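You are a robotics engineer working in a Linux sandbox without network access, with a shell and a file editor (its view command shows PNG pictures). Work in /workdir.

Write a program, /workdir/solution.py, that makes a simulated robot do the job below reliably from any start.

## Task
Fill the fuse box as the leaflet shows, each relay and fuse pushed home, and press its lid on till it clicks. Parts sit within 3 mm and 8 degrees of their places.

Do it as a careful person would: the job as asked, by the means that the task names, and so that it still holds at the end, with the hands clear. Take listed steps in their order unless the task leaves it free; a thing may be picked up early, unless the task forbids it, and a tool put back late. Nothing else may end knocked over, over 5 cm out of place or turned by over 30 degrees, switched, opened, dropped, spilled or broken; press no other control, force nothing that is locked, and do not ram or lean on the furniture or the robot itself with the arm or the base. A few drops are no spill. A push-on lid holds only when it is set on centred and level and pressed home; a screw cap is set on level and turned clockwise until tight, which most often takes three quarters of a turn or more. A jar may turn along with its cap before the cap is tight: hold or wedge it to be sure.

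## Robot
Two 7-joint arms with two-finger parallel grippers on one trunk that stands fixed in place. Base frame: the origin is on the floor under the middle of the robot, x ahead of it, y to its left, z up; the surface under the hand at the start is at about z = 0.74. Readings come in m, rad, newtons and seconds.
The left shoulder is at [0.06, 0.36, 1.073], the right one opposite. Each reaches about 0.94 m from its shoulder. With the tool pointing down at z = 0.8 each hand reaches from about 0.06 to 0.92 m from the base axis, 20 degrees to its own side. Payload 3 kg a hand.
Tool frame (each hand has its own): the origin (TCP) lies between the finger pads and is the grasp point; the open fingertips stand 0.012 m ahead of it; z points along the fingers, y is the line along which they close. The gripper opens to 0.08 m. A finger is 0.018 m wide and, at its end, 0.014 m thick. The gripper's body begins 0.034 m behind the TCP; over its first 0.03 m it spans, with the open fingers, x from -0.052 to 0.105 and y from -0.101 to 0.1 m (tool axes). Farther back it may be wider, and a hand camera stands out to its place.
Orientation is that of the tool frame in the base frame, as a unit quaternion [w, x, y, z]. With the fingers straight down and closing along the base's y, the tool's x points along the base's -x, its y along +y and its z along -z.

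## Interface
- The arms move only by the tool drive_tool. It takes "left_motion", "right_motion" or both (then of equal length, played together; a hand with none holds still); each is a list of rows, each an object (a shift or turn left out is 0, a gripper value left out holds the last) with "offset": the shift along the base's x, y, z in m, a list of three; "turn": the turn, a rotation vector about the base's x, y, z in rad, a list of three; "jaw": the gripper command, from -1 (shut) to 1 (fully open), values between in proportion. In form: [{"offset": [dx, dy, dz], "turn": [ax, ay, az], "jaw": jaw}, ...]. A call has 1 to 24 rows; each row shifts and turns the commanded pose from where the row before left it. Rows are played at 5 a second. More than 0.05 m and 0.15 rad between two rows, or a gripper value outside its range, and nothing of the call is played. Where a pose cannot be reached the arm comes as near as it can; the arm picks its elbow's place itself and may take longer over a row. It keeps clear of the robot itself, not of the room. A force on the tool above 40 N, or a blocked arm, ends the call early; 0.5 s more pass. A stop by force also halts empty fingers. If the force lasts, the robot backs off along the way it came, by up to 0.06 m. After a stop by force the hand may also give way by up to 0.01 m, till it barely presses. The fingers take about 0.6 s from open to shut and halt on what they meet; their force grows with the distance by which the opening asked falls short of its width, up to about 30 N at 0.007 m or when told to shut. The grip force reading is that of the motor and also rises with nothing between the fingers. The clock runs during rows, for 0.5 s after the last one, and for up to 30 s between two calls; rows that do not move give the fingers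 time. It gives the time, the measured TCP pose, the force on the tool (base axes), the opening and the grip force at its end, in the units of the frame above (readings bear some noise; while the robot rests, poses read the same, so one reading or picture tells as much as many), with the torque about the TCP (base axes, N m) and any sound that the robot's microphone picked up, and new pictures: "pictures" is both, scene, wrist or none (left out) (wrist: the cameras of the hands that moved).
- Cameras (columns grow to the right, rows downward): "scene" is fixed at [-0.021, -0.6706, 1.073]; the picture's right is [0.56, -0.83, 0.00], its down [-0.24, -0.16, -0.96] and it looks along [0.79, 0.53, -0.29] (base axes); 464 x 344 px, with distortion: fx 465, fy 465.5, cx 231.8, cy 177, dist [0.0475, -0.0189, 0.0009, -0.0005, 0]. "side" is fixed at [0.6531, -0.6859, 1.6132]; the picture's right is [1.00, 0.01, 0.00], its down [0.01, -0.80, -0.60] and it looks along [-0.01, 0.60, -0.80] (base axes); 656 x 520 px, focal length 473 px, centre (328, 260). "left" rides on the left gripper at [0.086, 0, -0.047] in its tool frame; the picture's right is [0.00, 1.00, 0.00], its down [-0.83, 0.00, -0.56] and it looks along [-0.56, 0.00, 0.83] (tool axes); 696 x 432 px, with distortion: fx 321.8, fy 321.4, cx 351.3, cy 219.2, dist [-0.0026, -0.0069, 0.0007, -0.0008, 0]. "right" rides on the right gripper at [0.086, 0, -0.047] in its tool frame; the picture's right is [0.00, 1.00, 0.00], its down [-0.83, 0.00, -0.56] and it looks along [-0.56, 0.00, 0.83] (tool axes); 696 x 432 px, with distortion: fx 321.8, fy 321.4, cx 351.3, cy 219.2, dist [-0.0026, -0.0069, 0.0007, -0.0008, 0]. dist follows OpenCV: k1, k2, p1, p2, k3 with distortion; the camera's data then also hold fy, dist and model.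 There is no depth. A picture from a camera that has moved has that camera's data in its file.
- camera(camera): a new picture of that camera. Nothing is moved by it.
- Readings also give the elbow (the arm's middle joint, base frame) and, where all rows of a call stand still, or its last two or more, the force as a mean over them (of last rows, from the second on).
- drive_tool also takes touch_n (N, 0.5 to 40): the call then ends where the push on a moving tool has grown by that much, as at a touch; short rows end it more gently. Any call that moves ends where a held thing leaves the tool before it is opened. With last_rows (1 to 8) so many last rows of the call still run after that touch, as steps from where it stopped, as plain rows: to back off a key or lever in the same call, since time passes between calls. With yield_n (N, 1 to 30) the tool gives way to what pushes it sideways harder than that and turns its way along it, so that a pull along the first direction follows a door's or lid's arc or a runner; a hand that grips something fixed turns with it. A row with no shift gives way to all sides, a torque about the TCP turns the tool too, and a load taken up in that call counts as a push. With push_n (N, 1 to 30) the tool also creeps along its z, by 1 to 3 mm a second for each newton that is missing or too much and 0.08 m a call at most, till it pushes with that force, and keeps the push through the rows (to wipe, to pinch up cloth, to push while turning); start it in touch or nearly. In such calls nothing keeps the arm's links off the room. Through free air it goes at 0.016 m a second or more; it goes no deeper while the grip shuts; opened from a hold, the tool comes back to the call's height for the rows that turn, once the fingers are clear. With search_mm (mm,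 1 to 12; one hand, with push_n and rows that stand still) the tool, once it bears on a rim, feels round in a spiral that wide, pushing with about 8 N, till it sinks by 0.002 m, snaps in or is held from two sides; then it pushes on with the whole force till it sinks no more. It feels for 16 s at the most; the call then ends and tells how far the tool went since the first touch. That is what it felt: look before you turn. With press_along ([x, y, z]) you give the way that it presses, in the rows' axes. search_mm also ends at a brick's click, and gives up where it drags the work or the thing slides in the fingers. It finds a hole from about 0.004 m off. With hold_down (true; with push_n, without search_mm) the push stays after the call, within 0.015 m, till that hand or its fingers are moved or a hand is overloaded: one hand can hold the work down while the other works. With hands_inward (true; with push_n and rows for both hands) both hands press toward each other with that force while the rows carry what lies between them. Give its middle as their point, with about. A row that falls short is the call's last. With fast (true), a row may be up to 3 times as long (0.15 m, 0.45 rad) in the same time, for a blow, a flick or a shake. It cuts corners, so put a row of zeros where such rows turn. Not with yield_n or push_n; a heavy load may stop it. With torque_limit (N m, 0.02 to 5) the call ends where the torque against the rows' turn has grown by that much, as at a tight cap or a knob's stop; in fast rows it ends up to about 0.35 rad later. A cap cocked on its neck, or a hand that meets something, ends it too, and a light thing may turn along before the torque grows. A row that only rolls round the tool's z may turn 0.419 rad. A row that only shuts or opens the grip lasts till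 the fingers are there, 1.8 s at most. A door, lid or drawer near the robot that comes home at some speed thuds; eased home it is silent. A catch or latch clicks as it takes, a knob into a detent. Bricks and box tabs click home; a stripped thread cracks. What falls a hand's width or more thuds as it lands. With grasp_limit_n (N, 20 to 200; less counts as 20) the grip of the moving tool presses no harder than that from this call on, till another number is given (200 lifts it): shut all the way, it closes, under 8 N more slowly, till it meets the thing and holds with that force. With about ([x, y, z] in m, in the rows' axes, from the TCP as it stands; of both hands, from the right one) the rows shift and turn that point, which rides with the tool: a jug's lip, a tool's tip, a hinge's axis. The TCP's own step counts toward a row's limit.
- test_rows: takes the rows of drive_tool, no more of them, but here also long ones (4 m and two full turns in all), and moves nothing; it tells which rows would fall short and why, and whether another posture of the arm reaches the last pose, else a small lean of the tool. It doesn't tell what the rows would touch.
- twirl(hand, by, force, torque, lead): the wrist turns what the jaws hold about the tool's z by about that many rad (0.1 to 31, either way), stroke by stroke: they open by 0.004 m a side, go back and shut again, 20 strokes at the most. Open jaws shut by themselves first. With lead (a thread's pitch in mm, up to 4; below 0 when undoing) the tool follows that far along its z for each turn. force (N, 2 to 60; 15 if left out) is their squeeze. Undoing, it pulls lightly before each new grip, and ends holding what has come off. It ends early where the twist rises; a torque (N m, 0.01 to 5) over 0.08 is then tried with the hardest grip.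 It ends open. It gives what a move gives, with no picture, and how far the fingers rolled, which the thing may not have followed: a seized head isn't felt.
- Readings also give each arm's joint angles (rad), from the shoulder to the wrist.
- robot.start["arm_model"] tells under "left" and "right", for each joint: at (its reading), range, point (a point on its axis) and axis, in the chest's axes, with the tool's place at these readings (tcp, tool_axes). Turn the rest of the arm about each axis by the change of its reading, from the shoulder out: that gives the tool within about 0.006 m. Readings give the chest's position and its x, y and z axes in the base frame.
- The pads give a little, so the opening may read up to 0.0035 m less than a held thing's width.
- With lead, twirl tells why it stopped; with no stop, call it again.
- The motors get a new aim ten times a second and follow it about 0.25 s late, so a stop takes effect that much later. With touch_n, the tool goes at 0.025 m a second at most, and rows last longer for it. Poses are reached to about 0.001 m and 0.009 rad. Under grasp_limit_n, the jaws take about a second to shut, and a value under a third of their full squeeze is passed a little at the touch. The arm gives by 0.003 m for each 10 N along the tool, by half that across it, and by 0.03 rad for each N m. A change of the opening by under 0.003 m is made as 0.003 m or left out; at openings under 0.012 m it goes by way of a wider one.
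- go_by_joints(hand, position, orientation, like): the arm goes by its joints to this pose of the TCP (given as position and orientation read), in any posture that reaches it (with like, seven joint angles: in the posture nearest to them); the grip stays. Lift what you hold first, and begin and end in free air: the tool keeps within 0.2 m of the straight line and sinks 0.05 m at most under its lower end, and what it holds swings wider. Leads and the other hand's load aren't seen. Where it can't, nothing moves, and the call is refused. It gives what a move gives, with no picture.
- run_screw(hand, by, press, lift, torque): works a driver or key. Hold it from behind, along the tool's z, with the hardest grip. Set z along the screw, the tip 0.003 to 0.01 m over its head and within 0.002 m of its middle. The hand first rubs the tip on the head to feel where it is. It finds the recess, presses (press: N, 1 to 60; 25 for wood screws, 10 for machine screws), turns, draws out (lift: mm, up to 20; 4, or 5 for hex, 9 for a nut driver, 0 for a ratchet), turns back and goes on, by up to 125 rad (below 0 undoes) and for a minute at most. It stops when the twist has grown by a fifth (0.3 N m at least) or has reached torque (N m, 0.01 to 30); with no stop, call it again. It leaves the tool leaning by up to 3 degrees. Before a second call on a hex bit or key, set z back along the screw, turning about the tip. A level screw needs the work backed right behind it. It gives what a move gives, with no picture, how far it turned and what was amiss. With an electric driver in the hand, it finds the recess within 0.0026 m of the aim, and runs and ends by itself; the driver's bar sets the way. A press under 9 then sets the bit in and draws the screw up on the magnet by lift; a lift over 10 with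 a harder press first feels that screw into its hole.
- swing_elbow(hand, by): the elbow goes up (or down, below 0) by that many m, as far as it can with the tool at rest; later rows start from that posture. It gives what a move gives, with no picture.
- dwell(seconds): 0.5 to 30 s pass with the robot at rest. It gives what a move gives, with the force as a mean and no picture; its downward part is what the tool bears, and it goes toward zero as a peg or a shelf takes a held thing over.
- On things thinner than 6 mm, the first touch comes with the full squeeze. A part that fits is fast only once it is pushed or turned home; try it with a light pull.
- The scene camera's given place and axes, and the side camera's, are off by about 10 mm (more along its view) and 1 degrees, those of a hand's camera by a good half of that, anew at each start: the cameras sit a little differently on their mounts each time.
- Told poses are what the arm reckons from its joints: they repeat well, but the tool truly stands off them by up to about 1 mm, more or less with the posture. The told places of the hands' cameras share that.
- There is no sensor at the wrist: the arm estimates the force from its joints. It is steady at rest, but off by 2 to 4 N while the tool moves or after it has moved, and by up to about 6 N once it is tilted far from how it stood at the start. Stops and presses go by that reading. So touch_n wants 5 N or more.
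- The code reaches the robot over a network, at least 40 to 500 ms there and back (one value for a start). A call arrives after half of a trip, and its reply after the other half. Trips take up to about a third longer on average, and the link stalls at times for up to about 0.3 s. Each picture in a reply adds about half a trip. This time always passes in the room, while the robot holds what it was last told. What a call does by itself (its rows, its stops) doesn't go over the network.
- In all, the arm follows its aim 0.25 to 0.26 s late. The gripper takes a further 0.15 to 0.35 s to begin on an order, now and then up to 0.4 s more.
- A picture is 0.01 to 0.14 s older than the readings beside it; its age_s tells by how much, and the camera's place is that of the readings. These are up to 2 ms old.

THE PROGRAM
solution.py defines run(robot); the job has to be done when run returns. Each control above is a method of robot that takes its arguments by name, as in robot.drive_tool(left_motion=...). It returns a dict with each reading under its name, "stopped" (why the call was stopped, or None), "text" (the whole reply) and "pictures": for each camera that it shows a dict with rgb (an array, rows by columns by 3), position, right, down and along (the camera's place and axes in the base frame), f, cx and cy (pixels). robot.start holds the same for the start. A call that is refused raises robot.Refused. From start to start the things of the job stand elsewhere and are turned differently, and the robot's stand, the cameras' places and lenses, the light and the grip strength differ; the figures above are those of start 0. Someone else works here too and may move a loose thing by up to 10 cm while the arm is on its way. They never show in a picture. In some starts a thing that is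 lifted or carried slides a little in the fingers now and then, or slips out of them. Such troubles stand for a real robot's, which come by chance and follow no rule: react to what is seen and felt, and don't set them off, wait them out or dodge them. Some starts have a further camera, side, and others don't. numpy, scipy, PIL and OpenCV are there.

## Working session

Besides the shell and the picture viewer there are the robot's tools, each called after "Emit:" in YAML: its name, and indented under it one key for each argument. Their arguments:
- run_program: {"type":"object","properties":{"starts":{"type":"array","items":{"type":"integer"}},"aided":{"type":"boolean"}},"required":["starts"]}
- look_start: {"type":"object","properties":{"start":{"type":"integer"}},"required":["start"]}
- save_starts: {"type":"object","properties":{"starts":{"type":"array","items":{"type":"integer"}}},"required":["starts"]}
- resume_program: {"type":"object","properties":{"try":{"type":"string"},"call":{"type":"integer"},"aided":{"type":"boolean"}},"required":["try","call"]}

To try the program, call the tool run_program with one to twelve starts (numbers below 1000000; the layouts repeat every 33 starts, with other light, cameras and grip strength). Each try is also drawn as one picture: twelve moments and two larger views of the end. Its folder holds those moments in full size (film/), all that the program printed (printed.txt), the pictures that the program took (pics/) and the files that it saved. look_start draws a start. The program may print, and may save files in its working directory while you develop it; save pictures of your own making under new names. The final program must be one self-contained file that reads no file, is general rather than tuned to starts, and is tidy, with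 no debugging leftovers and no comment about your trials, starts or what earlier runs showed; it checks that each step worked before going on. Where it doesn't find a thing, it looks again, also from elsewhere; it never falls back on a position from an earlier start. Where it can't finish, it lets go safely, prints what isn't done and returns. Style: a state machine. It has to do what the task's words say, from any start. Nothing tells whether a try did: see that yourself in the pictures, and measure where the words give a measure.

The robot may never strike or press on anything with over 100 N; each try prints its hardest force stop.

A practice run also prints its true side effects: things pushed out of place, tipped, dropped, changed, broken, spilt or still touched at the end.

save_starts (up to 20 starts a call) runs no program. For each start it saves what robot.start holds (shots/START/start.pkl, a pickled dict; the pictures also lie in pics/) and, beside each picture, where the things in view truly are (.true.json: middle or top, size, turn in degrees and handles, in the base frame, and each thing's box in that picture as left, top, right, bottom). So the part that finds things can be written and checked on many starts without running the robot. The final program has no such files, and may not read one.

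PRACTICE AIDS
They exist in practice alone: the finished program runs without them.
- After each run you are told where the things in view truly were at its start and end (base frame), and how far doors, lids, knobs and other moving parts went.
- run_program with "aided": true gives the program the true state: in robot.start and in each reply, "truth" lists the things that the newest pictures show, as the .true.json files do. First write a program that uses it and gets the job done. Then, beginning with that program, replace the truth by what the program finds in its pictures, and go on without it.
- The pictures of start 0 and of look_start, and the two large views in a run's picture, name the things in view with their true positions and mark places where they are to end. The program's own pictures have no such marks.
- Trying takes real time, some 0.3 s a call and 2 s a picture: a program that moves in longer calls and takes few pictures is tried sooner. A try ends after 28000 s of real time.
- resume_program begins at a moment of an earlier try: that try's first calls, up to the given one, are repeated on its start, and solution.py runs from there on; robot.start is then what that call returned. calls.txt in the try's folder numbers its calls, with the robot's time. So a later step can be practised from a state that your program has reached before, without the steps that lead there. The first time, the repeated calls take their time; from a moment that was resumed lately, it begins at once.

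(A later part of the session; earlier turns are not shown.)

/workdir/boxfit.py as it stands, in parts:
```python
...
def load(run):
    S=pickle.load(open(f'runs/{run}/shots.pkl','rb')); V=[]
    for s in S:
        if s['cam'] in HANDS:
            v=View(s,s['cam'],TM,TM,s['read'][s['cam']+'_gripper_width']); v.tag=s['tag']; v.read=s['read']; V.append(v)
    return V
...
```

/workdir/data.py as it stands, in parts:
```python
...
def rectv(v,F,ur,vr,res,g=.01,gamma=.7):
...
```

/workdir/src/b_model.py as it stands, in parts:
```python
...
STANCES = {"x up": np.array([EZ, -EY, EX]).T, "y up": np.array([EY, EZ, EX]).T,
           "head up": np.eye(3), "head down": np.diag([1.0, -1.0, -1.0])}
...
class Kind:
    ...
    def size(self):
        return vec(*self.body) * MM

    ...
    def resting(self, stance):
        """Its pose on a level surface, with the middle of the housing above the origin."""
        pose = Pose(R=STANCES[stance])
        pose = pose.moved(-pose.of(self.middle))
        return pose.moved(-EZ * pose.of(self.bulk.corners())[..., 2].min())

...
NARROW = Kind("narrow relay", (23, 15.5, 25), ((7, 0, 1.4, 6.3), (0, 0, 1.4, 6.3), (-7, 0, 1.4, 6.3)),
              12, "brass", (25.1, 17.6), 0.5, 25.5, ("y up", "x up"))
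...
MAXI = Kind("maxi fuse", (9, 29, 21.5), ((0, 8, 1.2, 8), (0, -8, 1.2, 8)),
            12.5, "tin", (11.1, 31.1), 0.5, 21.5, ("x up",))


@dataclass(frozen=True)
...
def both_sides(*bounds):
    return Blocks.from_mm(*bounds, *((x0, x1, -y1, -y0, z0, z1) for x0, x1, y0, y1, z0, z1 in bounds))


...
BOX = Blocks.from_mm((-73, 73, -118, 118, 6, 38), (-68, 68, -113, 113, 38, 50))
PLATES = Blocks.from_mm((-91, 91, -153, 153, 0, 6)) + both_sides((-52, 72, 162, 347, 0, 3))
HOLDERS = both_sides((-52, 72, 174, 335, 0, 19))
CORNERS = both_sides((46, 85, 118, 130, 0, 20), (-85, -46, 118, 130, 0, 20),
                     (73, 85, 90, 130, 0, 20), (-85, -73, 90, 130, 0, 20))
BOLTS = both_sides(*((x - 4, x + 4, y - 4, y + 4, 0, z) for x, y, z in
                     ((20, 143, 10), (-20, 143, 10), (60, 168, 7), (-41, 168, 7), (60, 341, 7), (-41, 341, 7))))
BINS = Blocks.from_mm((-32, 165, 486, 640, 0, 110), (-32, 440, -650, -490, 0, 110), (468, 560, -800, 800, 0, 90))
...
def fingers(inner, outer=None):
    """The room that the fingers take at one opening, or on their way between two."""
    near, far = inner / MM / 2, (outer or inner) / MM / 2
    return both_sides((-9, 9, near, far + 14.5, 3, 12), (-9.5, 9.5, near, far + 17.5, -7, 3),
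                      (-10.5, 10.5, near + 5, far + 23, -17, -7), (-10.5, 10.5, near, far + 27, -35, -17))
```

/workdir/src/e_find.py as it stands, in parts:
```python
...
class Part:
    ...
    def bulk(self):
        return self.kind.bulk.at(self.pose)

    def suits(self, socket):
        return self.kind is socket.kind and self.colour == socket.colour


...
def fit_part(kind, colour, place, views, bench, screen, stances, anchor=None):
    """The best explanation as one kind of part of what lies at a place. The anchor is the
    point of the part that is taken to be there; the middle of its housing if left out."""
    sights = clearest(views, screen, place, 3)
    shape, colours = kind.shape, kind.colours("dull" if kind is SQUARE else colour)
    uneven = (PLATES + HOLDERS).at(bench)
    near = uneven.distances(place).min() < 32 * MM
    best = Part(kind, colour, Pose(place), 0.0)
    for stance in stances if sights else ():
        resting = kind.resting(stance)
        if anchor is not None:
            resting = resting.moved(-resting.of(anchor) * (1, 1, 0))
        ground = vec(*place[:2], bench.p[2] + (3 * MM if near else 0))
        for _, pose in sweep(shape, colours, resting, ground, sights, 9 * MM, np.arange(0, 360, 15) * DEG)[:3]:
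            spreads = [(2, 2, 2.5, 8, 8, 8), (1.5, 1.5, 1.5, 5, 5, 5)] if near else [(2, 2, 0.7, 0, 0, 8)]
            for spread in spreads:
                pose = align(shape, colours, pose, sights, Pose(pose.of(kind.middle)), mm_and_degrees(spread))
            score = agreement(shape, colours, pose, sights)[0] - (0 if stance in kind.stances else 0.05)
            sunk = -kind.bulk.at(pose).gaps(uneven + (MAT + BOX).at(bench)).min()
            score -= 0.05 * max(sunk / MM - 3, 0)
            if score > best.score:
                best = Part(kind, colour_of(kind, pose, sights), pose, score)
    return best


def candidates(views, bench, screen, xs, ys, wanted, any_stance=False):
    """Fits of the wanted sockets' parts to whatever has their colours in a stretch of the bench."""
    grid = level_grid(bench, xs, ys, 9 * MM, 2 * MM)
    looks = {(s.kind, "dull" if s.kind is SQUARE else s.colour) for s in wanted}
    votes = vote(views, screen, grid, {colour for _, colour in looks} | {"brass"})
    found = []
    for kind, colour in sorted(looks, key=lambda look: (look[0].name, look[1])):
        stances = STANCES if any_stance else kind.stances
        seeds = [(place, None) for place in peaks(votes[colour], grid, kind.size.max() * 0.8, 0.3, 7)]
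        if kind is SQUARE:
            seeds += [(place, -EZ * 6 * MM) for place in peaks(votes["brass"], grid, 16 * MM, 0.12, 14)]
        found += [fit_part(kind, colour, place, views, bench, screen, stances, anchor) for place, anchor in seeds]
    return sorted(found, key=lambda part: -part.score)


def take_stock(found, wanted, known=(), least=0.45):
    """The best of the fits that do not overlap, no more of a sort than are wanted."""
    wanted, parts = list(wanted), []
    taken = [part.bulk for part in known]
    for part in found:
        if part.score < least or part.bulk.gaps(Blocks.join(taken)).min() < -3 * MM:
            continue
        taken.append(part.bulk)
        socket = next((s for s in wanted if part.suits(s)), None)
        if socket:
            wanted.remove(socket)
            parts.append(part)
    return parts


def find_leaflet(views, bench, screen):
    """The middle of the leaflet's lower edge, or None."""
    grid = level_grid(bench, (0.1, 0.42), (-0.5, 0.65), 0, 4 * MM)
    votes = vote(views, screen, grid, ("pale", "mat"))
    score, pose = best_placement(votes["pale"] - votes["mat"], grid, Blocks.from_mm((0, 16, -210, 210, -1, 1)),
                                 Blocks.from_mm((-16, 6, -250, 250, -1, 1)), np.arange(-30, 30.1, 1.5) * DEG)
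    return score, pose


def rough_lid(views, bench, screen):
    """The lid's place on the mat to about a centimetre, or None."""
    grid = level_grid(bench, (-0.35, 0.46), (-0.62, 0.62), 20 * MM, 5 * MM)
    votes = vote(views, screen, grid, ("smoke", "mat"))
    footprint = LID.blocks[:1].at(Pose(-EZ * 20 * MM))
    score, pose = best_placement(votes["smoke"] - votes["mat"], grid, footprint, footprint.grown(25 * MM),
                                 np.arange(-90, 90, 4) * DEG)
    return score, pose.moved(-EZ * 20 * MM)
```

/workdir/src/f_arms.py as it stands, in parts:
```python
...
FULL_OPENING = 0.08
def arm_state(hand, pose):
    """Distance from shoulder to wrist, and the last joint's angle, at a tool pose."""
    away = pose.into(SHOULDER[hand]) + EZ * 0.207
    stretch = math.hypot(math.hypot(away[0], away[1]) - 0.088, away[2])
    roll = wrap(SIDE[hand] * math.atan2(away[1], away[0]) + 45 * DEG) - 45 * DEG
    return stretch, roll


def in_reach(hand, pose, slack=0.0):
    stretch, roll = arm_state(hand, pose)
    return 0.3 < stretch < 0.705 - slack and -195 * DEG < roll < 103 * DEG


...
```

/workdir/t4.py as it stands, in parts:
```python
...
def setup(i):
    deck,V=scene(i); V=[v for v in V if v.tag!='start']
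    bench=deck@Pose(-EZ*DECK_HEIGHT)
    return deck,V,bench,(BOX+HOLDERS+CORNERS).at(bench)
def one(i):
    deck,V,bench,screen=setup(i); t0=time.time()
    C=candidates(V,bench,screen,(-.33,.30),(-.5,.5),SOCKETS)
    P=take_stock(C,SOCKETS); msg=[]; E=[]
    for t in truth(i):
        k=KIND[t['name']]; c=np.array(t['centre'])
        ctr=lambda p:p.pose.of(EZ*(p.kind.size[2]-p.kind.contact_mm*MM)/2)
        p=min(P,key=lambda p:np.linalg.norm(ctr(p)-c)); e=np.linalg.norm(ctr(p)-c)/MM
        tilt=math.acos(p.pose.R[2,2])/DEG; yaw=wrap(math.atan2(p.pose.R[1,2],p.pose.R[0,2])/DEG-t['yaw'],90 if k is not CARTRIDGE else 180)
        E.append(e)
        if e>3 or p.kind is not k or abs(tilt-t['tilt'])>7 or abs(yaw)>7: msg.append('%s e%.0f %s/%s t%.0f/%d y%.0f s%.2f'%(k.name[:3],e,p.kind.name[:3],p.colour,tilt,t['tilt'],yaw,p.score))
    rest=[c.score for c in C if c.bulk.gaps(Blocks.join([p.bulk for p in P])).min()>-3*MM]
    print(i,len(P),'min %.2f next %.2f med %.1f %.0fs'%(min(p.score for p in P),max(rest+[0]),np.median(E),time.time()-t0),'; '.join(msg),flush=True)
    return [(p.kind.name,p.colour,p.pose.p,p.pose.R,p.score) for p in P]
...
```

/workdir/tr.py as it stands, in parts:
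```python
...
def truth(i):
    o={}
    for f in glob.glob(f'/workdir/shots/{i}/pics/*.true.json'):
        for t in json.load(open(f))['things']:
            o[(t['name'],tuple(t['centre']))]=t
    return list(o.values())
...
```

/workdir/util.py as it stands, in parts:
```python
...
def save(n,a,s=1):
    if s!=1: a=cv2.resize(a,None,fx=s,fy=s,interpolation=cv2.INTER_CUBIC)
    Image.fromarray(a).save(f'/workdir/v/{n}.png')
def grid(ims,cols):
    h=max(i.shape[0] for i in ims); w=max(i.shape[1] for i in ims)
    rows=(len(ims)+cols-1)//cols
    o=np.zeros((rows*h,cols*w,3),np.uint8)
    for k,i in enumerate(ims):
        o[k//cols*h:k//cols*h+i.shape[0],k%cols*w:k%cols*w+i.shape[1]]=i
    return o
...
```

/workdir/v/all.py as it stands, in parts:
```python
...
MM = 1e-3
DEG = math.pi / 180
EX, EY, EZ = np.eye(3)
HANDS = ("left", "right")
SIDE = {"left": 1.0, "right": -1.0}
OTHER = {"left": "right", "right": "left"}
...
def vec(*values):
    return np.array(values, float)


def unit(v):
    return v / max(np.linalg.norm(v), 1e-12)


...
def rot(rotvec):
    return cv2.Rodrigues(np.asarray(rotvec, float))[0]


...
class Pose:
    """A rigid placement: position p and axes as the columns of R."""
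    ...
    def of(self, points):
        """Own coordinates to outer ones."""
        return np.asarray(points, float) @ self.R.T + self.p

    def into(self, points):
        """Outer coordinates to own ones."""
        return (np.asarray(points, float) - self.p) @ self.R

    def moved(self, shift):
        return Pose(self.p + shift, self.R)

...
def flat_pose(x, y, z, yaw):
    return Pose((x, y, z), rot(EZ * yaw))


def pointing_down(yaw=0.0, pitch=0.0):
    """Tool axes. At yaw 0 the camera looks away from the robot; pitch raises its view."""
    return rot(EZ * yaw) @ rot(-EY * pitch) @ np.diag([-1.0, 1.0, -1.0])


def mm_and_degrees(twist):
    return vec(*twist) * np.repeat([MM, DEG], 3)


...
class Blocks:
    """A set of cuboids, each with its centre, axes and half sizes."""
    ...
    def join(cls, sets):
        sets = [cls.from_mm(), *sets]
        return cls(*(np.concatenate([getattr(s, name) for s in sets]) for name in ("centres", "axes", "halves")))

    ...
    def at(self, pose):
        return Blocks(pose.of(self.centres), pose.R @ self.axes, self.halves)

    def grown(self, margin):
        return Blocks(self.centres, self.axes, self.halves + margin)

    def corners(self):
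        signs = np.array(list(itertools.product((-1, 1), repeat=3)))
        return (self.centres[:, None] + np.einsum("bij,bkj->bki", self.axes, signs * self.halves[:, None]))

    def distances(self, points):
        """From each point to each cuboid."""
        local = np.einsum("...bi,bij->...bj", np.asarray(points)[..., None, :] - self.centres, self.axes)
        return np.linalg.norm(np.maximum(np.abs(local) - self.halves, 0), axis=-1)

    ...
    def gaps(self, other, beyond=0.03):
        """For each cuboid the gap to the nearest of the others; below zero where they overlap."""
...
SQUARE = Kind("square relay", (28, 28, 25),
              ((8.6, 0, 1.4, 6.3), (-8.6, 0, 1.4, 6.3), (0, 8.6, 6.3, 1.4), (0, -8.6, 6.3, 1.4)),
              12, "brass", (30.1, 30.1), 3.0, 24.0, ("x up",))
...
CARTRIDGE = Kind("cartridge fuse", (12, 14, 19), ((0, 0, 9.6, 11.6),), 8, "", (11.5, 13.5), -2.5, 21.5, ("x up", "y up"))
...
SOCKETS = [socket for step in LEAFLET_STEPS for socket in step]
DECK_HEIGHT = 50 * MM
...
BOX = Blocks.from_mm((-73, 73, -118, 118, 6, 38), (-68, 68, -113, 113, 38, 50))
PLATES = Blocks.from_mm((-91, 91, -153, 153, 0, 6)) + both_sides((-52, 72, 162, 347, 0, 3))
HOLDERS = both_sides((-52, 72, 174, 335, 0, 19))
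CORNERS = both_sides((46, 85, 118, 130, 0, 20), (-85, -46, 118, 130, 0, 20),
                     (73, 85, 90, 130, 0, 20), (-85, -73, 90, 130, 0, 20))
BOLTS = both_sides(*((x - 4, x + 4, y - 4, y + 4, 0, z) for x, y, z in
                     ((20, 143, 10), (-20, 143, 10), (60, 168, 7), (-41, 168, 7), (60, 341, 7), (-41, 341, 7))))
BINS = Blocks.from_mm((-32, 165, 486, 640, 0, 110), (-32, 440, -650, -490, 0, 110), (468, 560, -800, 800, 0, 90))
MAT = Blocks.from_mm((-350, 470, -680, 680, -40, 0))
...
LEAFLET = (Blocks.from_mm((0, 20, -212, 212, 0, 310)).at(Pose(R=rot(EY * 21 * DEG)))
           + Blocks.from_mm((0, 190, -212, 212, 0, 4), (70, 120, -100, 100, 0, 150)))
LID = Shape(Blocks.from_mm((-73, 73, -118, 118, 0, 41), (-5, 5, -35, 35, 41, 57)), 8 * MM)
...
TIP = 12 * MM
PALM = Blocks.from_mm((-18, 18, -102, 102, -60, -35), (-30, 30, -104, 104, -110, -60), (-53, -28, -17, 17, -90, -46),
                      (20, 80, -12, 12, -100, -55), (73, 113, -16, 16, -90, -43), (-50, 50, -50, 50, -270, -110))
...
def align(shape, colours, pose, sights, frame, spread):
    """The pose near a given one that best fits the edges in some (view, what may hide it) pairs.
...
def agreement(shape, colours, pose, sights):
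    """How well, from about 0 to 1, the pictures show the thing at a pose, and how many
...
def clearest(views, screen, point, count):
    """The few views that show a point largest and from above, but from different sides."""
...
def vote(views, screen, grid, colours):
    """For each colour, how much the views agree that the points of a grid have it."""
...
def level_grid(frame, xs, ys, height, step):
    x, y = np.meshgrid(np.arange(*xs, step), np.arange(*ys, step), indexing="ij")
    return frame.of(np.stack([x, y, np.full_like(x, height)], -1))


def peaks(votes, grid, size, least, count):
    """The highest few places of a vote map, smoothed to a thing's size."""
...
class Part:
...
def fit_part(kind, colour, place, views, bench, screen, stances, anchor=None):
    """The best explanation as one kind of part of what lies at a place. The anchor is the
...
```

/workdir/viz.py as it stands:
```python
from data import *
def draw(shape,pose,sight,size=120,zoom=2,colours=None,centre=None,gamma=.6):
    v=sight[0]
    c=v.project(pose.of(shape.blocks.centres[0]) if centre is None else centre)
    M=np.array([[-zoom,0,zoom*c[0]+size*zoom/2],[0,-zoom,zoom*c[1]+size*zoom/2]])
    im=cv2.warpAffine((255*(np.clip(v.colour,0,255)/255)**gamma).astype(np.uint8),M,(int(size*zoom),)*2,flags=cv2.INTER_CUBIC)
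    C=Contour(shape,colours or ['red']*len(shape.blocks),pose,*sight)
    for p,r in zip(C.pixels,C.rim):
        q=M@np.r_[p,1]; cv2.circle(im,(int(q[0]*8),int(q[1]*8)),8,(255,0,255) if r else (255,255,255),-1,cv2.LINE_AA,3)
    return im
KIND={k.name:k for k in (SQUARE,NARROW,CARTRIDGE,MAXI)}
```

View /workdir/v/a.png

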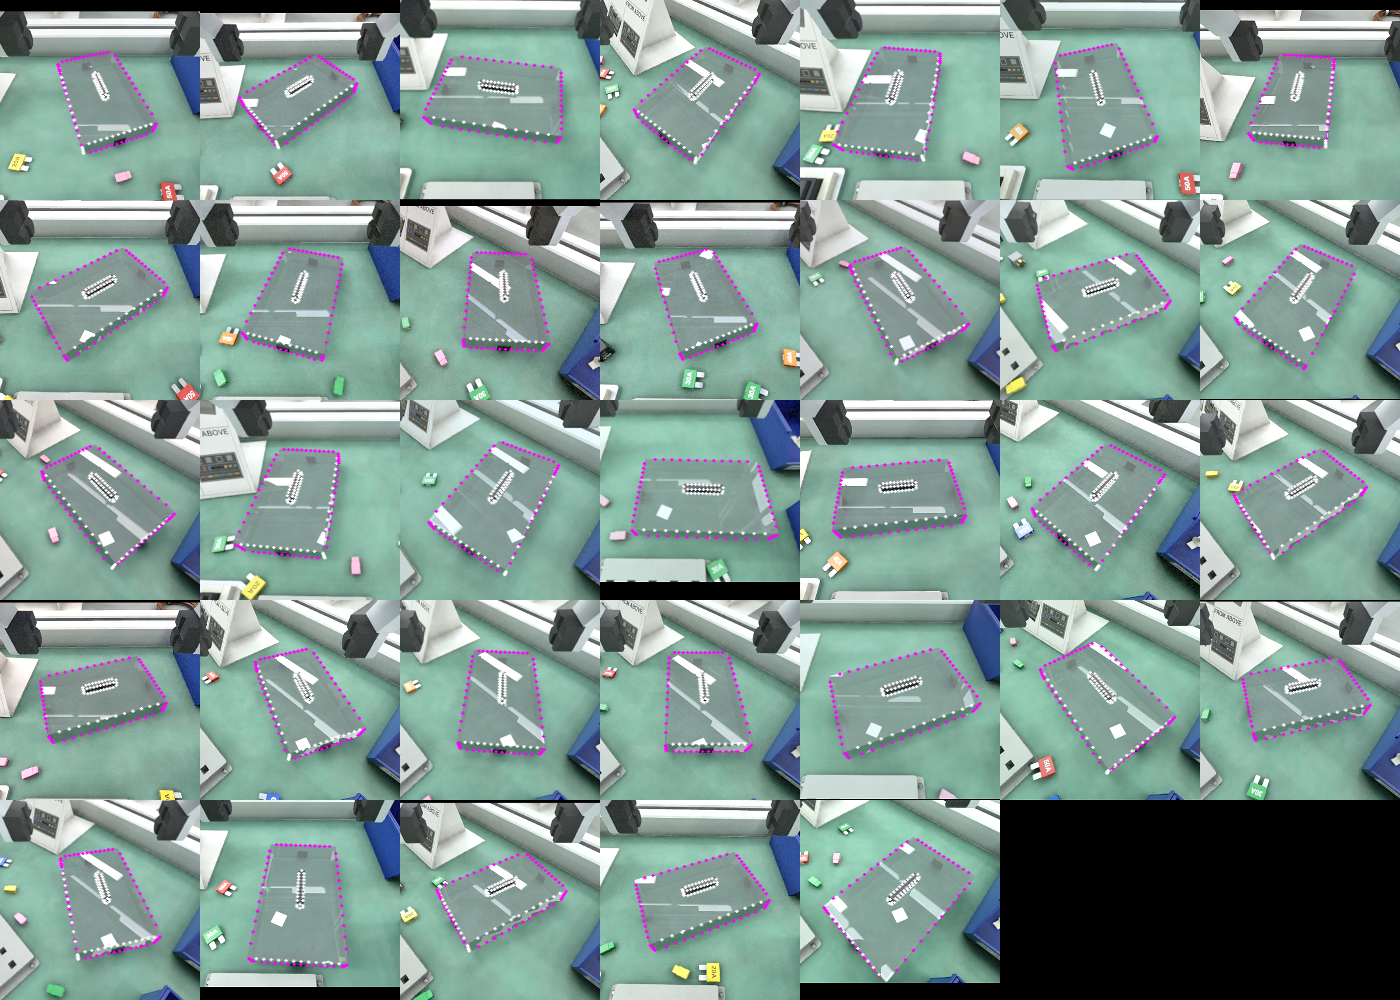

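```bash
cd /workdir && python - <<'E'
s=open('src/e_find.py').read()
s=s.replace('''def take_stock(found, wanted, known=(), least=0.45):
    """The best of the fits that do not overlap, no more of a sort than are wanted."""
    wanted, parts = list(wanted), []
    taken = [part.bulk for part in known]
    for part in found:
        if part.score < least or part.bulk.gaps(Blocks.join(taken)).min() < -3 * MM:
            continue
        taken.append(part.bulk)
        socket = next((s for s in wanted if part.suits(s)), None)
        if socket:
            wanted.remove(socket)
            parts.append(part)
    return parts
''','''def lacking(sockets, parts):
    """The sockets that are left over when each part is given to one that it suits."""
    sockets = list(sockets)
    for part in parts:
        suited = [socket for socket in sockets if part.suits(socket)]
        if suited:
            sockets.remove(suited[0])
    return sockets


def find_parts(views, bench, screen, xs, ys, sockets, known):
    """Parts for those sockets that none of the known parts is for. What is found is
    masked for a second and third search, which brings out close neighbours."""
    parts = []
    for least, any_stance in ((0.66, False), (0.6, False), (0.55, True)):
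        wanted = lacking(sockets, known + parts)
        hidden = Blocks.join([screen] + [part.bulk for part in known + parts])
        taken = Blocks.join(part.bulk for part in known + parts)
        for part in candidates(views, bench, hidden, xs, ys, wanted, any_stance) if wanted else ():
            if part.score > least and part.bulk.gaps(taken).min() > -3 * MM:
                taken += part.bulk
                if any(part.suits(socket) for socket in lacking(sockets, known + parts)):
                    parts.append(part)
    return parts
''')
s=s.replace('''    return score, pose


def rough_lid''','''    return pose if score > 0.7 else None


def rough_lid''')
s=s.replace('''    return score, pose.moved(-EZ * 20 * MM)
''','''    return pose.moved(-EZ * 20 * MM) if score > 0.5 else None


def fit_lid(pose, views, screen, spreads=((8, 8, 1, 0, 0, 4), (3, 3, 1, 0, 0, 2))):
    """The lid's pose near a given one, or None."""
    sights, colours = clearest(views, screen, pose.of(EZ * 42 * MM), 4), ["smoke"] * len(LID.blocks)
    for spread in spreads:
        pose = align(LID, colours, pose, sights, Pose(pose.p), mm_and_degrees(spread))
    return pose if agreement(LID, colours, pose, sights)[0] > 0.4 else None
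''')
open('src/e_find.py','w').write(s)
s=open('t4.py').read()
s=s.replace('''    C=candidates(V,bench,screen,(-.33,.30),(-.5,.5),SOCKETS)
    P=take_stock(C,SOCKETS); msg=[]; E=[]''','''    a,b,c,d=pickle.load(open('big.pkl','rb'))[i]; screen+=LEAFLET.at(Pose(a,b))+LID.blocks.at(Pose(c,d)).grown(6*MM)+BINS.at(bench)
    P=find_parts(V,bench,screen,(-.34,.44),(-.6,.6),SOCKETS,[]); msg=[]; E=[]''')
s=s.replace("or abs(yaw)>7: msg","or (abs(yaw)>7 and k is not CARTRIDGE and t['tilt']==90): msg").replace("e>3 or","e>3.5 or")
s=s.replace("    rest=[c.score for c in C if c.bulk.gaps(Blocks.join([p.bulk for p in P])).min()>-3*MM]\n","    rest=[]\n").replace("    print(i,len(P)","    if msg or len(P)<18 or min(p.score for p in P)<.66: print(i,len(P)")
open('t4.py','w').write(s)
E
export OMP_NUM_THREADS=1 OPENBLAS_NUM_THREADS=1; time python t4.py
```

```text
1 18 min 0.69 next 0.00 med 1.2 15s max e2 max/yellow t77/70 y1 s0.93
7 18 min 0.75 next 0.00 med 1.4 14s nar e4 nar/blue t94/90 y-0 s0.91
8 18 min 0.74 next 0.00 med 1.2 15s car e4 car/green t92/90 y-1 s0.80
15 18 min 0.60 next 0.00 med 1.4 26s 
16 18 min 0.71 next 0.00 med 1.2 19s max e1 max/red t90/90 y30 s0.94
17 18 min 0.71 next 0.00 med 0.8 18s car e6 car/green t92/64 y-1 s0.73
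24 17 min 0.71 next 0.00 med 1.1 49s squ e69 car/pink t90/90 y-6 s0.90
26 18 min 0.65 next 0.00 med 1.5 26s 
28 18 min 0.62 next 0.00 med 1.2 25s 
29 18 min 0.78 next 0.00 med 1.3 16s car e1 car/green t97/90 y-2 s0.86
31 18 min 0.66 next 0.00 med 1.3 16s squ e3 squ/grey t83/90 y-5 s0.66; nar e2 nar/brown t83/75 y2 s0.80
32 18 min 0.72 next 0.00 med 1.5 15s car e2 car/yellow t102/90 y88 s0.93; car e1 car/green t90/98 y-7 s0.75
real	4m55.249s
user	9m33.629s
sys	0m1.150s
```

```bash
cd /workdir && cat > t5.py <<'E'
from t4 import *
i=24
deck,V,bench,screen=setup(i)
a,b,c,d=pickle.load(open('big.pkl','rb'))[i]; screen+=LEAFLET.at(Pose(a,b))+LID.blocks.at(Pose(c,d)).grown(6*MM)+BINS.at(bench)
g=level_grid(bench,(.1,.28),(0,.2),9*MM,2*MM)
vo=vote(V,screen,g,['dull','brass'])
for n,sz,l in (('dull',.022,.3),('brass',.016,.12)):
    for p in peaks(vo[n],g,sz,l,5):
        f=fit_part(SQUARE,'dull',p,V,bench,screen,['x up'],None if n=='dull' else -EZ*.006)
        print(n,((p-deck.p)/MM).round(),f.score,((f.middle-deck.p)/MM).round())
ims=[(np.stack([vo['dull'],vo['brass'],0*vo['dull']],-1)[::-1,::-1]*255).astype(np.uint8).repeat(3,0).repeat(3,1)]
c=[np.array(t['centre']) for t in truth(i) if t['name'][0]=='s'][2]
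f=fit_part(SQUARE,'dull',c,V,bench,screen,['x up']); print(f.score,((f.middle-deck.p)/MM).round(),((c-deck.p)/MM).round())
ims+=[draw(SQUARE.shape,f.pose,s,140,1.7) for s in clearest(V,screen,c,3)]
save('a',grid(ims,4))
E
python t5.py
```

```text
dull [208. 104. -41.] 0.44663177159197415 [206. 101. -36.]
brass [112. 170. -41.] 0.34842959700564924 [ 97. 180. -30.]
brass [184. 102. -41.] 0.48447063009774033 [203. 100. -36.]
brass [100. 198. -41.] 0.2644452210678368 [ 98. 180. -35.]
0.750328816177709 [191.  98. -37.] [185.  98. -36.]
```

View /workdir/v/a.png

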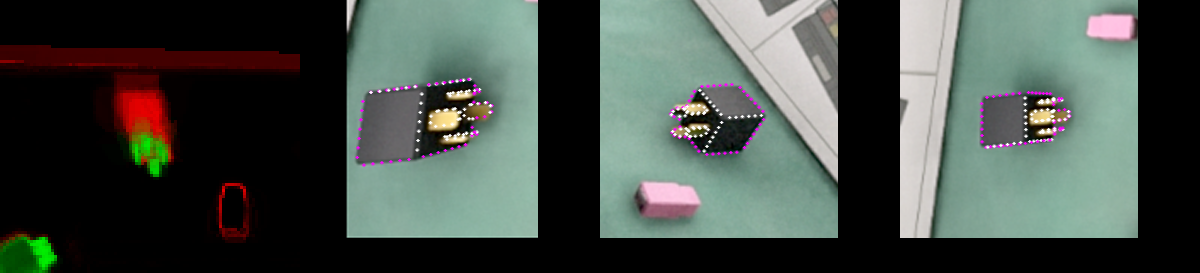

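```bash
cd /workdir && python - <<'E'
s=open('src/e_find.py').read()
a=s.index('def candidates'); b=s.index('def lacking')
s=s[:a]+'''def candidates(views, bench, screen, xs, ys, wanted, any_stance):
    """Fits of the wanted sockets' parts to whatever has their colours in a stretch of the bench."""
    found = []
    for kind in KINDS:
        colours = sorted({"dull" if kind is SQUARE else s.colour for s in wanted if s.kind is kind})
        if not colours:
            continue
        grid = level_grid(bench, xs, ys, kind.size.min() / 2 + 3 * MM, 2.5 * MM)
        votes = vote(views, screen, grid, colours + ["brass"] * (kind is SQUARE))
        seeds = [(colour, place, None) for colour in colours
                 for place in peaks(votes[colour], grid, kind.size.max() * 0.8, 0.3, 7)]
        if kind is SQUARE:
            seeds += [("dull", place, -EZ * 6 * MM) for place in peaks(votes["brass"], grid, 16 * MM, 0.12, 12)]
        stances = STANCES if any_stance else kind.stances
        found += [fit_part(kind, colour, place, views, bench, screen, stances, anchor) for colour, place, anchor in seeds]
    return sorted(found, key=lambda part: -part.score)


'''+s[b:]
open('src/e_find.py','w').write(s)
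s=open('src/b_model.py').read()
s=s.replace('''"tin", (11.1, 31.1), 0.5, 21.5, ("x up",))
''','''"tin", (11.1, 31.1), 0.5, 21.5, ("x up",))
KINDS = (SQUARE, NARROW, CARTRIDGE, MAXI)
''')
open('src/b_model.py','w').write(s)
E
export OMP_NUM_THREADS=1 OPENBLAS_NUM_THREADS=1; time python t4.py
```

```text
7 18 min 0.75 next 0.00 med 1.4 17s nar e4 nar/blue t94/90 y-0 s0.91
8 18 min 0.75 next 0.00 med 1.3 19s car e4 car/green t92/90 y-1 s0.80
15 18 min 0.60 next 0.00 med 1.4 25s 
16 18 min 0.70 next 0.00 med 1.1 18s max e1 max/red t90/90 y30 s0.94
17 18 min 0.71 next 0.00 med 0.8 18s car e6 car/green t97/64 y1 s0.73
26 18 min 0.65 next 0.00 med 1.5 28s 
28 18 min 0.61 next 0.00 med 1.2 29s 
31 18 min 0.65 next 0.00 med 1.2 27s 
32 18 min 0.72 next 0.00 med 1.5 19s car e2 car/yellow t103/90 y88 s0.93; car e1 car/green t90/98 y-7 s0.75
real	5m7.110s
user	10m6.733s
sys	0m0.650s
```

```bash
cd /workdir && cat > src/g_plan.py <<'E'


# ---------------------------------------------------------------- planning

class Scene:
    """What is known to stand on the bench."""

    def __init__(self, deck):
        self.deck, self.leaflet, self.lid = deck, None, None
        self.loose, self.seated = [], {}

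    @property
    def bench(self):
        return self.deck @ Pose(-EZ * DECK_HEIGHT)

    def screen(self):
        """The large things, behind which a part may be hidden."""
        blocks = (BOX + HOLDERS + CORNERS + BINS).at(self.bench)
        if self.leaflet:
            blocks += LEAFLET.at(self.leaflet)
        if self.lid:
            blocks += LID.blocks.at(self.lid).grown(4 * MM)
        return Blocks.join([blocks] + [part.bulk for part in self.seated.values()])

    def parts_but(self, part):
        return Blocks.join(other.bulk for other in self.loose if other is not part)

    def obstacles(self, but=None):
        blocks = self.screen() + (MAT + PLATES + BOLTS).at(self.bench) + self.parts_but(but)
        return blocks + LEAFLET.at(self.leaflet).grown(8 * MM) if self.leaflet else blocks


@dataclass
class Grasp:
    hand: str
    pose: Pose       # of the tool
    width: float     # of the thing between the fingers
    opening: float   # of the fingers on their way in
    direct: bool     # whether the other hand can take the part over from it
    cost: float


def clearance(pose, obstacles, inner, outer=None):
    """The least gap between a hand and the obstacles; the palm is to keep a little farther off."""
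    return (fingers(inner, outer) + PALM.grown(2.5 * MM)).at(pose).gaps(obstacles).min()


def reaches(hand, pose, rise=0.06):
    return (pose.p[1] * SIDE[hand] > -0.26 and in_reach(hand, pose) and in_reach(hand, pose.moved(EZ * rise)))


def tool_axes(closing, ahead):
    closing = unit(closing)
    ahead = unit(ahead - closing * (ahead @ closing))
    return np.array([np.cross(closing, ahead), closing, ahead]).T


def direct_poses(kind, pose):
    """Grasps from above, by the sides of the housing's foot, with the camera over the contacts."""
    up = np.abs(pose.R[2]).argmax()
    if up == 2 or abs(pose.R[2, up]) < math.cos(12 * DEG):
        return
    top = pose.R[:, up] * np.sign(pose.R[2, up])
    axes = tool_axes(np.cross(top, pose.R[:, 2]), -top)
    deepest = min(kind.size[up] - 2.2 * MM, 21 * MM)
    for less in vec(0, 1, 2) * MM:
        place = pose.of(EZ * kind.giver_mm * MM) + top * (kind.size[up] / 2 - deepest + less + TIP)
        yield less / MM, Pose(place, axes), kind.size[1 - up], 0.0


def other_poses(body, pose, end_width=None):
    """All sorts of grasps of a cuboid, each as (cost, tool pose, width, further room it needs).
    An end width says that along its z the fingers meet contacts that stand out of it."""
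    size, up = 2 * body.halves[0], np.abs(pose.R[2]).argmax()
    top = pose.R[:, up] * np.sign(pose.R[2, up])
    for across in (axis for axis in range(3) if axis != up):
        along, middle = 3 - up - across, pose.of(body.centres[0])
        width, least_bite, handicap = size[across], min(7 * MM, size[up] - 4 * MM), 0
        if across == 2 and end_width:
            middle = middle - pose.R[:, 2] * (end_width - width) / 2
            width, least_bite, handicap = end_width, size[up] / 2 + 1.5 * MM, 4
        deepest = min(size[up] - 2.2 * MM, 21 * MM)
        bites = np.linspace(deepest, least_bite, 1 + math.ceil(max(deepest - least_bite, 0) / (2.5 * MM)))
        for sign, pitch, skew, roll, slide in itertools.product(
                (1, -1), (0, 15, -15, 30, 45), (0, 12, -12, 24, -24), (0, 12, -12), (0, 0.25, -0.25)):
            if skew and roll:
                continue
            axes = rot(top * skew * DEG) @ tool_axes(sign * pose.R[:, across], -top)
            axes = axes @ rot(EY * -pitch * DEG) @ rot(EX * roll * DEG)
            sunk = TIP * math.cos(pitch * DEG) + 6 * MM * abs(math.sin(pitch * DEG))
            sunk -= width / 2 * abs(math.sin(roll * DEG))
            room = (size[along] * (1 + 2 * abs(slide)) * abs(math.sin(skew * DEG))
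                    + size[up] * abs(math.sin(roll * DEG)))
            for bite in bites:
                place = middle + pose.R[:, along] * slide * size[along] + top * (size[up] / 2 - bite + sunk)
                cost = (handicap + abs(pitch) / 12 + abs(skew) / 5 + abs(roll) / 2.5 + abs(slide) * 10
                        + 4 * (deepest - bite) / deepest)
                yield cost, Pose(place, axes), width, room


def cheapest_grasp(poses, hands, obstacles, direct):
    """The best of the grasps that a hand reaches without touching anything else, or None."""
    best = None
    for cost, pose, width, room in sorted(poses, key=lambda item: item[0]):
        if best and cost >= best.cost:
            break
        able = [hand for hand in hands if reaches(hand, pose)]
        for margin in vec(6, 4, 2.5) * MM if able else ():
            opening = min(width + room + 2 * margin, FULL_OPENING)
            gap = clearance(pose, obstacles, width, opening)
            if gap > 1 * MM and opening > width + room + 4 * MM:
                hand = min(able, key=lambda h: arm_state(h, pose)[0])
                total = cost + (6 - margin / MM) * 0.7 + 2 * max(2 - gap / MM, 0)
                if best is None or total < best.cost:
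                    best = Grasp(hand, pose, width, opening, direct, total)
                break
    return best


def inserting_axes(hand, deck):
    """The fingers close from front to back, and the camera stands on the hand's own side."""
    return pointing_down(deck.yaw - SIDE[hand] * 90 * DEG)


def givers_for(socket, deck):
    """The hands whose fellow reaches a socket."""
    place = deck.of(socket.place.p + EZ * 22 * MM)
    return [OTHER[hand] for hand in HANDS if reaches(hand, Pose(place, inserting_axes(hand, deck)), 0.07)]


def plan_pick(part, givers, obstacles, hands=HANDS):
    """A grasp from which the part can be handed over, else one by which it can be moved, else None."""
    kind, near = part.kind, obstacles[obstacles.distances(part.middle) < 0.3]
    return (cheapest_grasp(direct_poses(kind, part.pose), [h for h in givers if h in hands], near, True)
            or cheapest_grasp(other_poses(kind.bulk[:1], part.pose, kind.size[2] + kind.contact_mm * MM),
                              hands, near, False))
E
python - <<'E'
s=open('/workdir/src/f_arms.py').read()
s=s.replace("return 0.3 < stretch","return 0.28 < stretch")
open('/workdir/src/f_arms.py','w').write(s)
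E
cat > t7.py <<'E'
from t4 import *
PP=pickle.load(open('parts.pkl','rb')); BIG=pickle.load(open('big.pkl','rb'))
def world(i):
    c={h:[Pose(*x) for x in CAL[i][h]] for h in HANDS}
    S=Scene(flat_pose(*(c['left'][2].p+c['right'][2].p)/2,(c['left'][2].yaw+c['right'][2].yaw)/2))
    a,b,c,d=BIG[i]; S.leaflet=Pose(a,b); S.lid=Pose(c,d)
    S.loose=[Part(KIND[n],c,Pose(p,R),s) for n,c,p,R,s in PP[i]]
    return S
def one(i):
    S=world(i); t0=time.time(); out=[]; nd=0
    for so in SOCKETS:
        gv=givers_for(so,S.deck)
        opts=[(plan_pick(p,gv,S.obstacles(p)),p) for p in S.loose if p.suits(so)]
        g,p=min(opts,key=lambda o:1e9 if o[0] is None else o[0].cost+(0 if o[0].direct else 100))
        xy=tuple(((p.middle-S.deck.p)[:2]/MM).round().astype(int).tolist())
        if not gv: out.append('NOGIVER')
        if g is None: out.append('NONE %s%s'%(p.kind.name[:3],xy))
        elif g.direct: nd+=1
        elif g.cost>7: out.append('%s%s %.0f'%(p.kind.name[:3],xy,g.cost))
        S.loose.remove(p); S.seated[so]=Part(p.kind,p.colour,S.deck@so.place,1)
    print(i,'direct',nd,'%.0fs'%(time.time()-t0),'; '.join(out),flush=True)
if __name__=='__main__':
  from multiprocessing import Pool
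  Pool(2).map(one,[int(a) for a in sys.argv[1:]] or range(33),1)
E
export OMP_NUM_THREADS=1 OPENBLAS_NUM_THREADS=1; time python t7.py | sort -n
```

```text
0 direct 8 6s NONE squ(153, 64); NONE max(-56, -156); NONE max(-17, -156)
1 direct 5 4s NONE car(-29, -151)
2 direct 9 1s car(122, -19) 7
3 direct 9 3s car(178, -47) 9; NONE max(100, -182)
4 direct 9 5s NONE squ(149, 31); NONE car(-6, -154); NONE max(148, -90); NONE max(116, -74)
5 direct 6 6s NONE car(-31, -148); NONE car(17, -150)
6 direct 5 9s squ(142, 11) 13; NONE car(57, -150); max(147, -29) 8; NONE max(158, 64); NONE max(6, -156)
7 direct 7 8s squ(159, 82) 8; NONE nar(151, -44); car(114, -56) 10; NONE car(-69, -151); max(68, -436) 8; NONE max(50, -160)
8 direct 5 7s squ(162, 41) 9; NONE car(51, -155); car(97, -171) 11; NONE max(-1, -159); max(170, -164) 7
9 direct 9 2s nar(-70, 291) 11; NONE max(133, -431)
10 direct 8 5s NONE squ(115, 115); car(-103, -84) 9; car(2, -445) 9; NONE max(-28, -149); NONE max(136, 35); NONE max(102, -255)
11 direct 5 4s NONE car(248, -151); max(130, -76) 9; max(0, -158) 12
12 direct 5 3s nar(111, 72) 7; NONE car(27, -345); max(122, -32) 7
13 direct 8 2s NONE max(-71, -154)
14 direct 6 5s nar(95, 222) 7; car(108, -40) 13; NONE car(-247, -300); NONE car(256, -145); NONE car(-71, -178); max(170, -31) 12
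15 direct 9 3s NONE max(83, -160); NONE max(153, -73)
16 direct 6 4s NONE car(-12, -150); max(-6, -354) 9
17 direct 4 2s NONE car(174, -142); NONE max(166, -12); NONE max(144, 65); max(-63, -345) 8
18 direct 7 5s NONE car(19, -152); NONE car(125, -18); max(162, -75) 8
19 direct 9 5s NONE car(60, -152); max(116, 29) 16
20 direct 6 2s 
21 direct 6 4s squ(161, 139) 12; NONE nar(171, 77); NONE car(-81, -158); NONE max(184, -54); NONE max(32, -158)
22 direct 6 4s NONE car(162, 0); NONE car(104, -86); NONE car(154, -53); NONE max(166, -128); max(84, -435) 9; NONE max(26, -157)
23 direct 9 3s NONE max(-7, -157)
24 direct 7 3s NONE squ(191, 98); NONE car(21, -156)
25 direct 4 8s squ(154, 74) 12; nar(-35, 448) 9; NONE car(-66, -168); NONE car(128, -11); NONE max(163, 8); max(-2, -357) 9; max(132, -40) 9
26 direct 6 4s nar(196, 42) 9; car(198, -45) 10; NONE car(120, -83); max(50, -412) 10; max(-48, -159) 8
27 direct 9 3s NONE nar(42, 452)
28 direct 8 1s 
29 direct 8 3s nar(100, 198) 8; car(-9, -361) 9; NONE max(232, -149)
30 direct 10 1s 
31 direct 5 7s NONE car(105, -52); NONE car(91, -277); NONE car(190, -64); NONE max(166, -5)
32 direct 8 5s NONE car(-7, -359); NONE car(-2, -158); max(149, -48) 7; NONE max(280, -146)
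real	1m9.134s
user	2m14.728s
sys	0m0.193s
```

```bash
cd /workdir && cat > t8.py <<'E'
from t7 import *
def one(i):
    S=world(i); out=[]
    for p in S.loose:
        g=plan_pick(p,HANDS,S.obstacles(p))
        if g: continue
        xy=tuple(((p.middle-S.deck.p)[:2]/MM).round().astype(int).tolist())
        keep=S.loose; S.loose=[]; g=plan_pick(p,HANDS,S.obstacles(p)); S.loose=keep
        if g: out.append('P:%s%s'%(p.kind.name[:3],xy)); continue
        g=plan_pick(p,HANDS,MAT.at(S.bench))
        low=(p.bulk.corners()[...,2].min()-S.bench.p[2])/MM
        out.append('%s:%s%s y%.0f t%.0f z%.1f'%('O' if g else 'R',p.kind.name[:3],xy,math.atan2(p.pose.R[1,2],p.pose.R[0,2])/DEG,math.acos(np.abs(p.pose.R[2]).max())/DEG,low))
    if out: print(i,'(%.0f,%.0f)'%tuple(S.deck.p[:2]/MM),'; '.join(out),flush=True)
if __name__=='__main__':
  from multiprocessing import Pool
  Pool(2).map(one,[int(a) for a in sys.argv[1:]] or range(33),1)
E
export OMP_NUM_THREADS=1 OPENBLAS_NUM_THREADS=1; time python t8.py | sort -n
```

```text
0 (635,-51) P:max(-56, -156); O:max(-17, -156) y-178 t10 z0.1; O:squ(153, 64) y67 t0 z-0.9
1 (635,100) O:car(-29, -151) y156 t5 z0.4
3 (584,-50) O:max(100, -182) y32 t2 z-0.5
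4 (635,-50) O:car(-6, -154) y-64 t32 z1.2; O:max(148, -90) y-178 t0 z-0.1
5 (585,-50) O:car(-31, -148) y173 t4 z1.6; O:car(17, -150) y-8 t5 z-0.4
6 (585,0) P:max(147, -29); O:max(6, -156) y-86 t1 z3.5; O:car(57, -150) y-14 t6 z-0.1
7 (585,50) O:max(50, -160) y-114 t3 z2.5; O:car(-69, -151) y24 t8 z-0.3
8 (635,100) O:max(-1, -159) y1 t16 z-1.0; O:car(51, -155) y-0 t2 z0.6
9 (635,-50) O:max(133, -431) y-108 t0 z0.3
10 (685,-51) O:max(136, 35) y126 t0 z-0.1; O:max(102, -255) y86 t6 z0.1
11 (586,-100) O:car(248, -151) y112 t0 z0.0
12 (585,-100) O:car(27, -345) y-14 t10 z3.4
13 (585,-50) P:max(-23, -158); P:max(-71, -154)
14 (585,0) O:car(256, -145) y92 t0 z0.3; R:car(-247, -300) y-167 t0 z0.6; O:car(-71, -178) y-107 t2 z0.5
15 (586,50) O:max(83, -160) y-119 t11 z-0.3; O:max(153, -73) y101 t0 z0.2
16 (635,-0) O:car(-12, -150) y-19 t2 z0.4
17 (685,50) R:max(166, -12) y-38 t0 z-0.7; O:max(144, 65) y90 t0 z-0.3; R:car(174, -142) y-125 t0 z-0.5
18 (685,-100) O:car(125, -18) y99 t0 z-0.2; O:car(19, -152) y-179 t1 z0.9
19 (585,-50) O:car(60, -152) y-171 t2 z0.6
21 (685,-100) R:max(184, -54) y-8 t0 z-0.4; R:nar(171, 77) y27 t0 z-0.6; O:max(32, -158) y172 t11 z-0.6; P:car(-81, -158)
22 (685,50) R:max(166, -128) y-2 t0 z-1.2; O:car(104, -86) y-141 t0 z-1.1; R:car(162, 0) y6 t0 z-1.0; R:car(154, -53) y-112 t0 z-0.9; O:max(26, -157) y170 t13 z-1.0
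23 (585,50) O:max(-7, -157) y-8 t11 z0.4
24 (635,-100) O:squ(191, 98) y7 t0 z-0.7; O:car(21, -156) y-30 t9 z0.6
25 (635,-50) O:car(-66, -168) y94 t2 z0.4; O:max(163, 8) y121 t0 z-0.8; P:max(132, -40); P:car(128, -11)
27 (585,-100) O:nar(42, 452) y71 t0 z0.2
29 (585,50) O:max(232, -149) y63 t0 z-0.1
31 (585,-50) P:car(91, -277); O:car(190, -64) y-103 t0 z-0.3
32 (585,50) O:car(-7, -359) y-28 t14 z-0.1; R:max(280, -146) y84 t0 z0.0; O:car(-2, -158) y-107 t3 z1.8
real	0m55.633s
user	1m47.892s
sys	0m0.217s
```

```bash
cd /workdir && cat > t9.py <<'E'
from t7 import *
i=int(sys.argv[1])
deck,V,bench,screen=setup(i); ims=[]
for s,h in ((1,'left'),(-1,'right')):
    W=[v for v in V if v.hand==h and v.tag=='survey']
    for v in W[1:2]+W[3:4]:
        F=bench@Pose(EZ*.004,TOP.T)
        yr=(-.185,-.105) if s>0 else (.105,.185)
        ims.append(rectv(v,F,yr,(-.1,.1),.0003,.01)); print(bench.into(v.pose.p))
save('a',grid(ims,4))
E
python t9.py 28
```

```text
[-0.026  0.352  0.324]
[-0.246  0.129  0.305]
[-0.035 -0.366  0.335]
[-0.253 -0.125  0.315]
```

View /workdir/v/a.png

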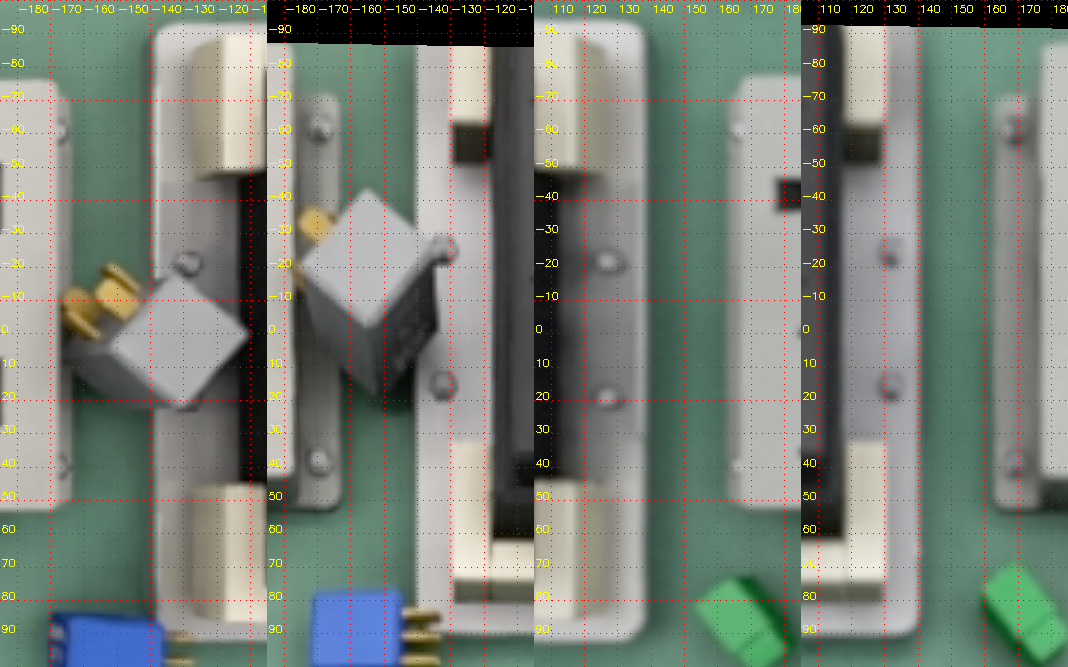

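```bash
cd /workdir && python - <<'E'
s=open('src/b_model.py').read()
s=s.replace("(-91, 91, -153, 153, 0, 6)) + both_sides((-52, 72, 162, 347, 0, 3))","(-91, 91, -140, 140, 0, 7)) + both_sides((-52, 72, 163, 346, 0, 3.5))")
s=s.replace("((20, 143, 10), (-20, 143, 10),","((20, 131, 10), (-20, 131, 10),").replace("(x - 4, x + 4, y - 4, y + 4, 0, z)","(x - 3, x + 3, y - 3, y + 3, 0, z)")
s=s.replace("118, 130, 0, 20","118, 129, 0, 20").replace("90, 130, 0, 20","90, 129, 0, 20")
open('src/b_model.py','w').write(s)
s=open('src/g_plan.py').read()
s=s.replace("(1, -1), (0, 15, -15, 30, 45), (0, 12, -12, 24, -24), (0, 12, -12), (0, 0.25, -0.25)):","(1, -1), (0, 15, -15, -30, -42, -52), range(-44, 45, 11), (0, 12, -12), (0, 0.25, -0.25)):")
s=s.replace("+ 6 * MM * abs(math.sin(pitch * DEG))","+ 9 * MM * abs(math.sin(pitch * DEG))")
s=s.replace('''            room = (size[along] * (1 + 2 * abs(slide)) * abs(math.sin(skew * DEG))
                    + size[up] * abs(math.sin(roll * DEG)))''','''            room = (width * (1 / math.cos(skew * DEG) - 1) + size[up] * abs(math.sin(roll * DEG))
                    + min(size[along], 19 * MM) * abs(math.tan(skew * DEG)))''')
s=s.replace("            if skew and roll:\n","            if skew and roll or abs(skew) > 15 and slide:\n")
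open('src/g_plan.py','w').write(s)
s=open('src/e_find.py').read()
s=s.replace('''            score -= 0.05 * max(sunk / MM - 3, 0)
''','''            score -= 0.05 * max(sunk / MM - 3, 0)
            if not near:
                pose = pose.moved(EZ * (bench.p[2] + resting.p[2] - pose.p[2]))
''')
open('src/e_find.py','w').write(s)
E
export OMP_NUM_THREADS=1 OPENBLAS_NUM_THREADS=1; python t4.py;  time python t8.py | sort -n
```

```text
7 18 min 0.75 next 0.00 med 1.3 20s nar e4 nar/blue t94/90 y-0 s0.91
8 18 min 0.76 next 0.00 med 1.2 20s car e4 car/green t92/90 y-1 s0.80
15 18 min 0.60 next 0.00 med 1.4 27s 
16 18 min 0.70 next 0.00 med 0.9 18s max e1 max/red t90/90 y30 s0.94
17 18 min 0.71 next 0.00 med 0.8 19s car e6 car/green t97/64 y1 s0.73
26 18 min 0.65 next 0.00 med 1.5 26s 
28 18 min 0.61 next 0.00 med 1.2 27s 
31 18 min 0.69 next 0.00 med 0.9 16s squ e3 squ/grey t83/90 y-5 s0.69
32 18 min 0.72 next 0.00 med 1.3 17s car e2 car/yellow t103/90 y88 s0.93
0 (635,-51) P:max(-17, -156); P:max(-56, -156)
1 (635,100) P:car(-29, -151)
4 (635,-50) O:car(-6, -154) y-64 t32 z1.2; O:max(148, -90) y-178 t0 z0.0
5 (585,-50) P:car(17, -150)
6 (585,0) P:car(57, -150); P:max(147, -29)
9 (635,-50) O:max(133, -431) y-108 t0 z0.0
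10 (685,-51) O:max(136, 35) y126 t0 z0.0
11 (586,-100) O:car(248, -151) y112 t0 z0.0
12 (585,-100) O:car(27, -345) y-14 t10 z3.4
13 (585,-50) P:max(-71, -154)
14 (585,0) O:car(256, -145) y92 t0 z0.0; O:car(-71, -178) y-107 t2 z0.5
15 (586,50) O:max(83, -160) y-119 t11 z-0.3
17 (685,50) O:max(144, 65) y90 t0 z0.0; O:car(174, -142) y-125 t0 z0.0
18 (685,-100) O:car(125, -18) y99 t0 z0.0
21 (685,-100) P:car(-81, -158)
22 (685,50) O:car(104, -86) y-141 t0 z-1.1
25 (635,-50) P:max(132, -40); P:car(128, -11)
29 (585,50) O:max(232, -149) y63 t0 z0.0
31 (585,-50) P:car(91, -277)
32 (585,50) O:car(-7, -359) y-28 t14 z-0.1; O:max(280, -146) y84 t0 z0.0
real	0m29.870s
user	0m58.447s
sys	0m0.114s
```

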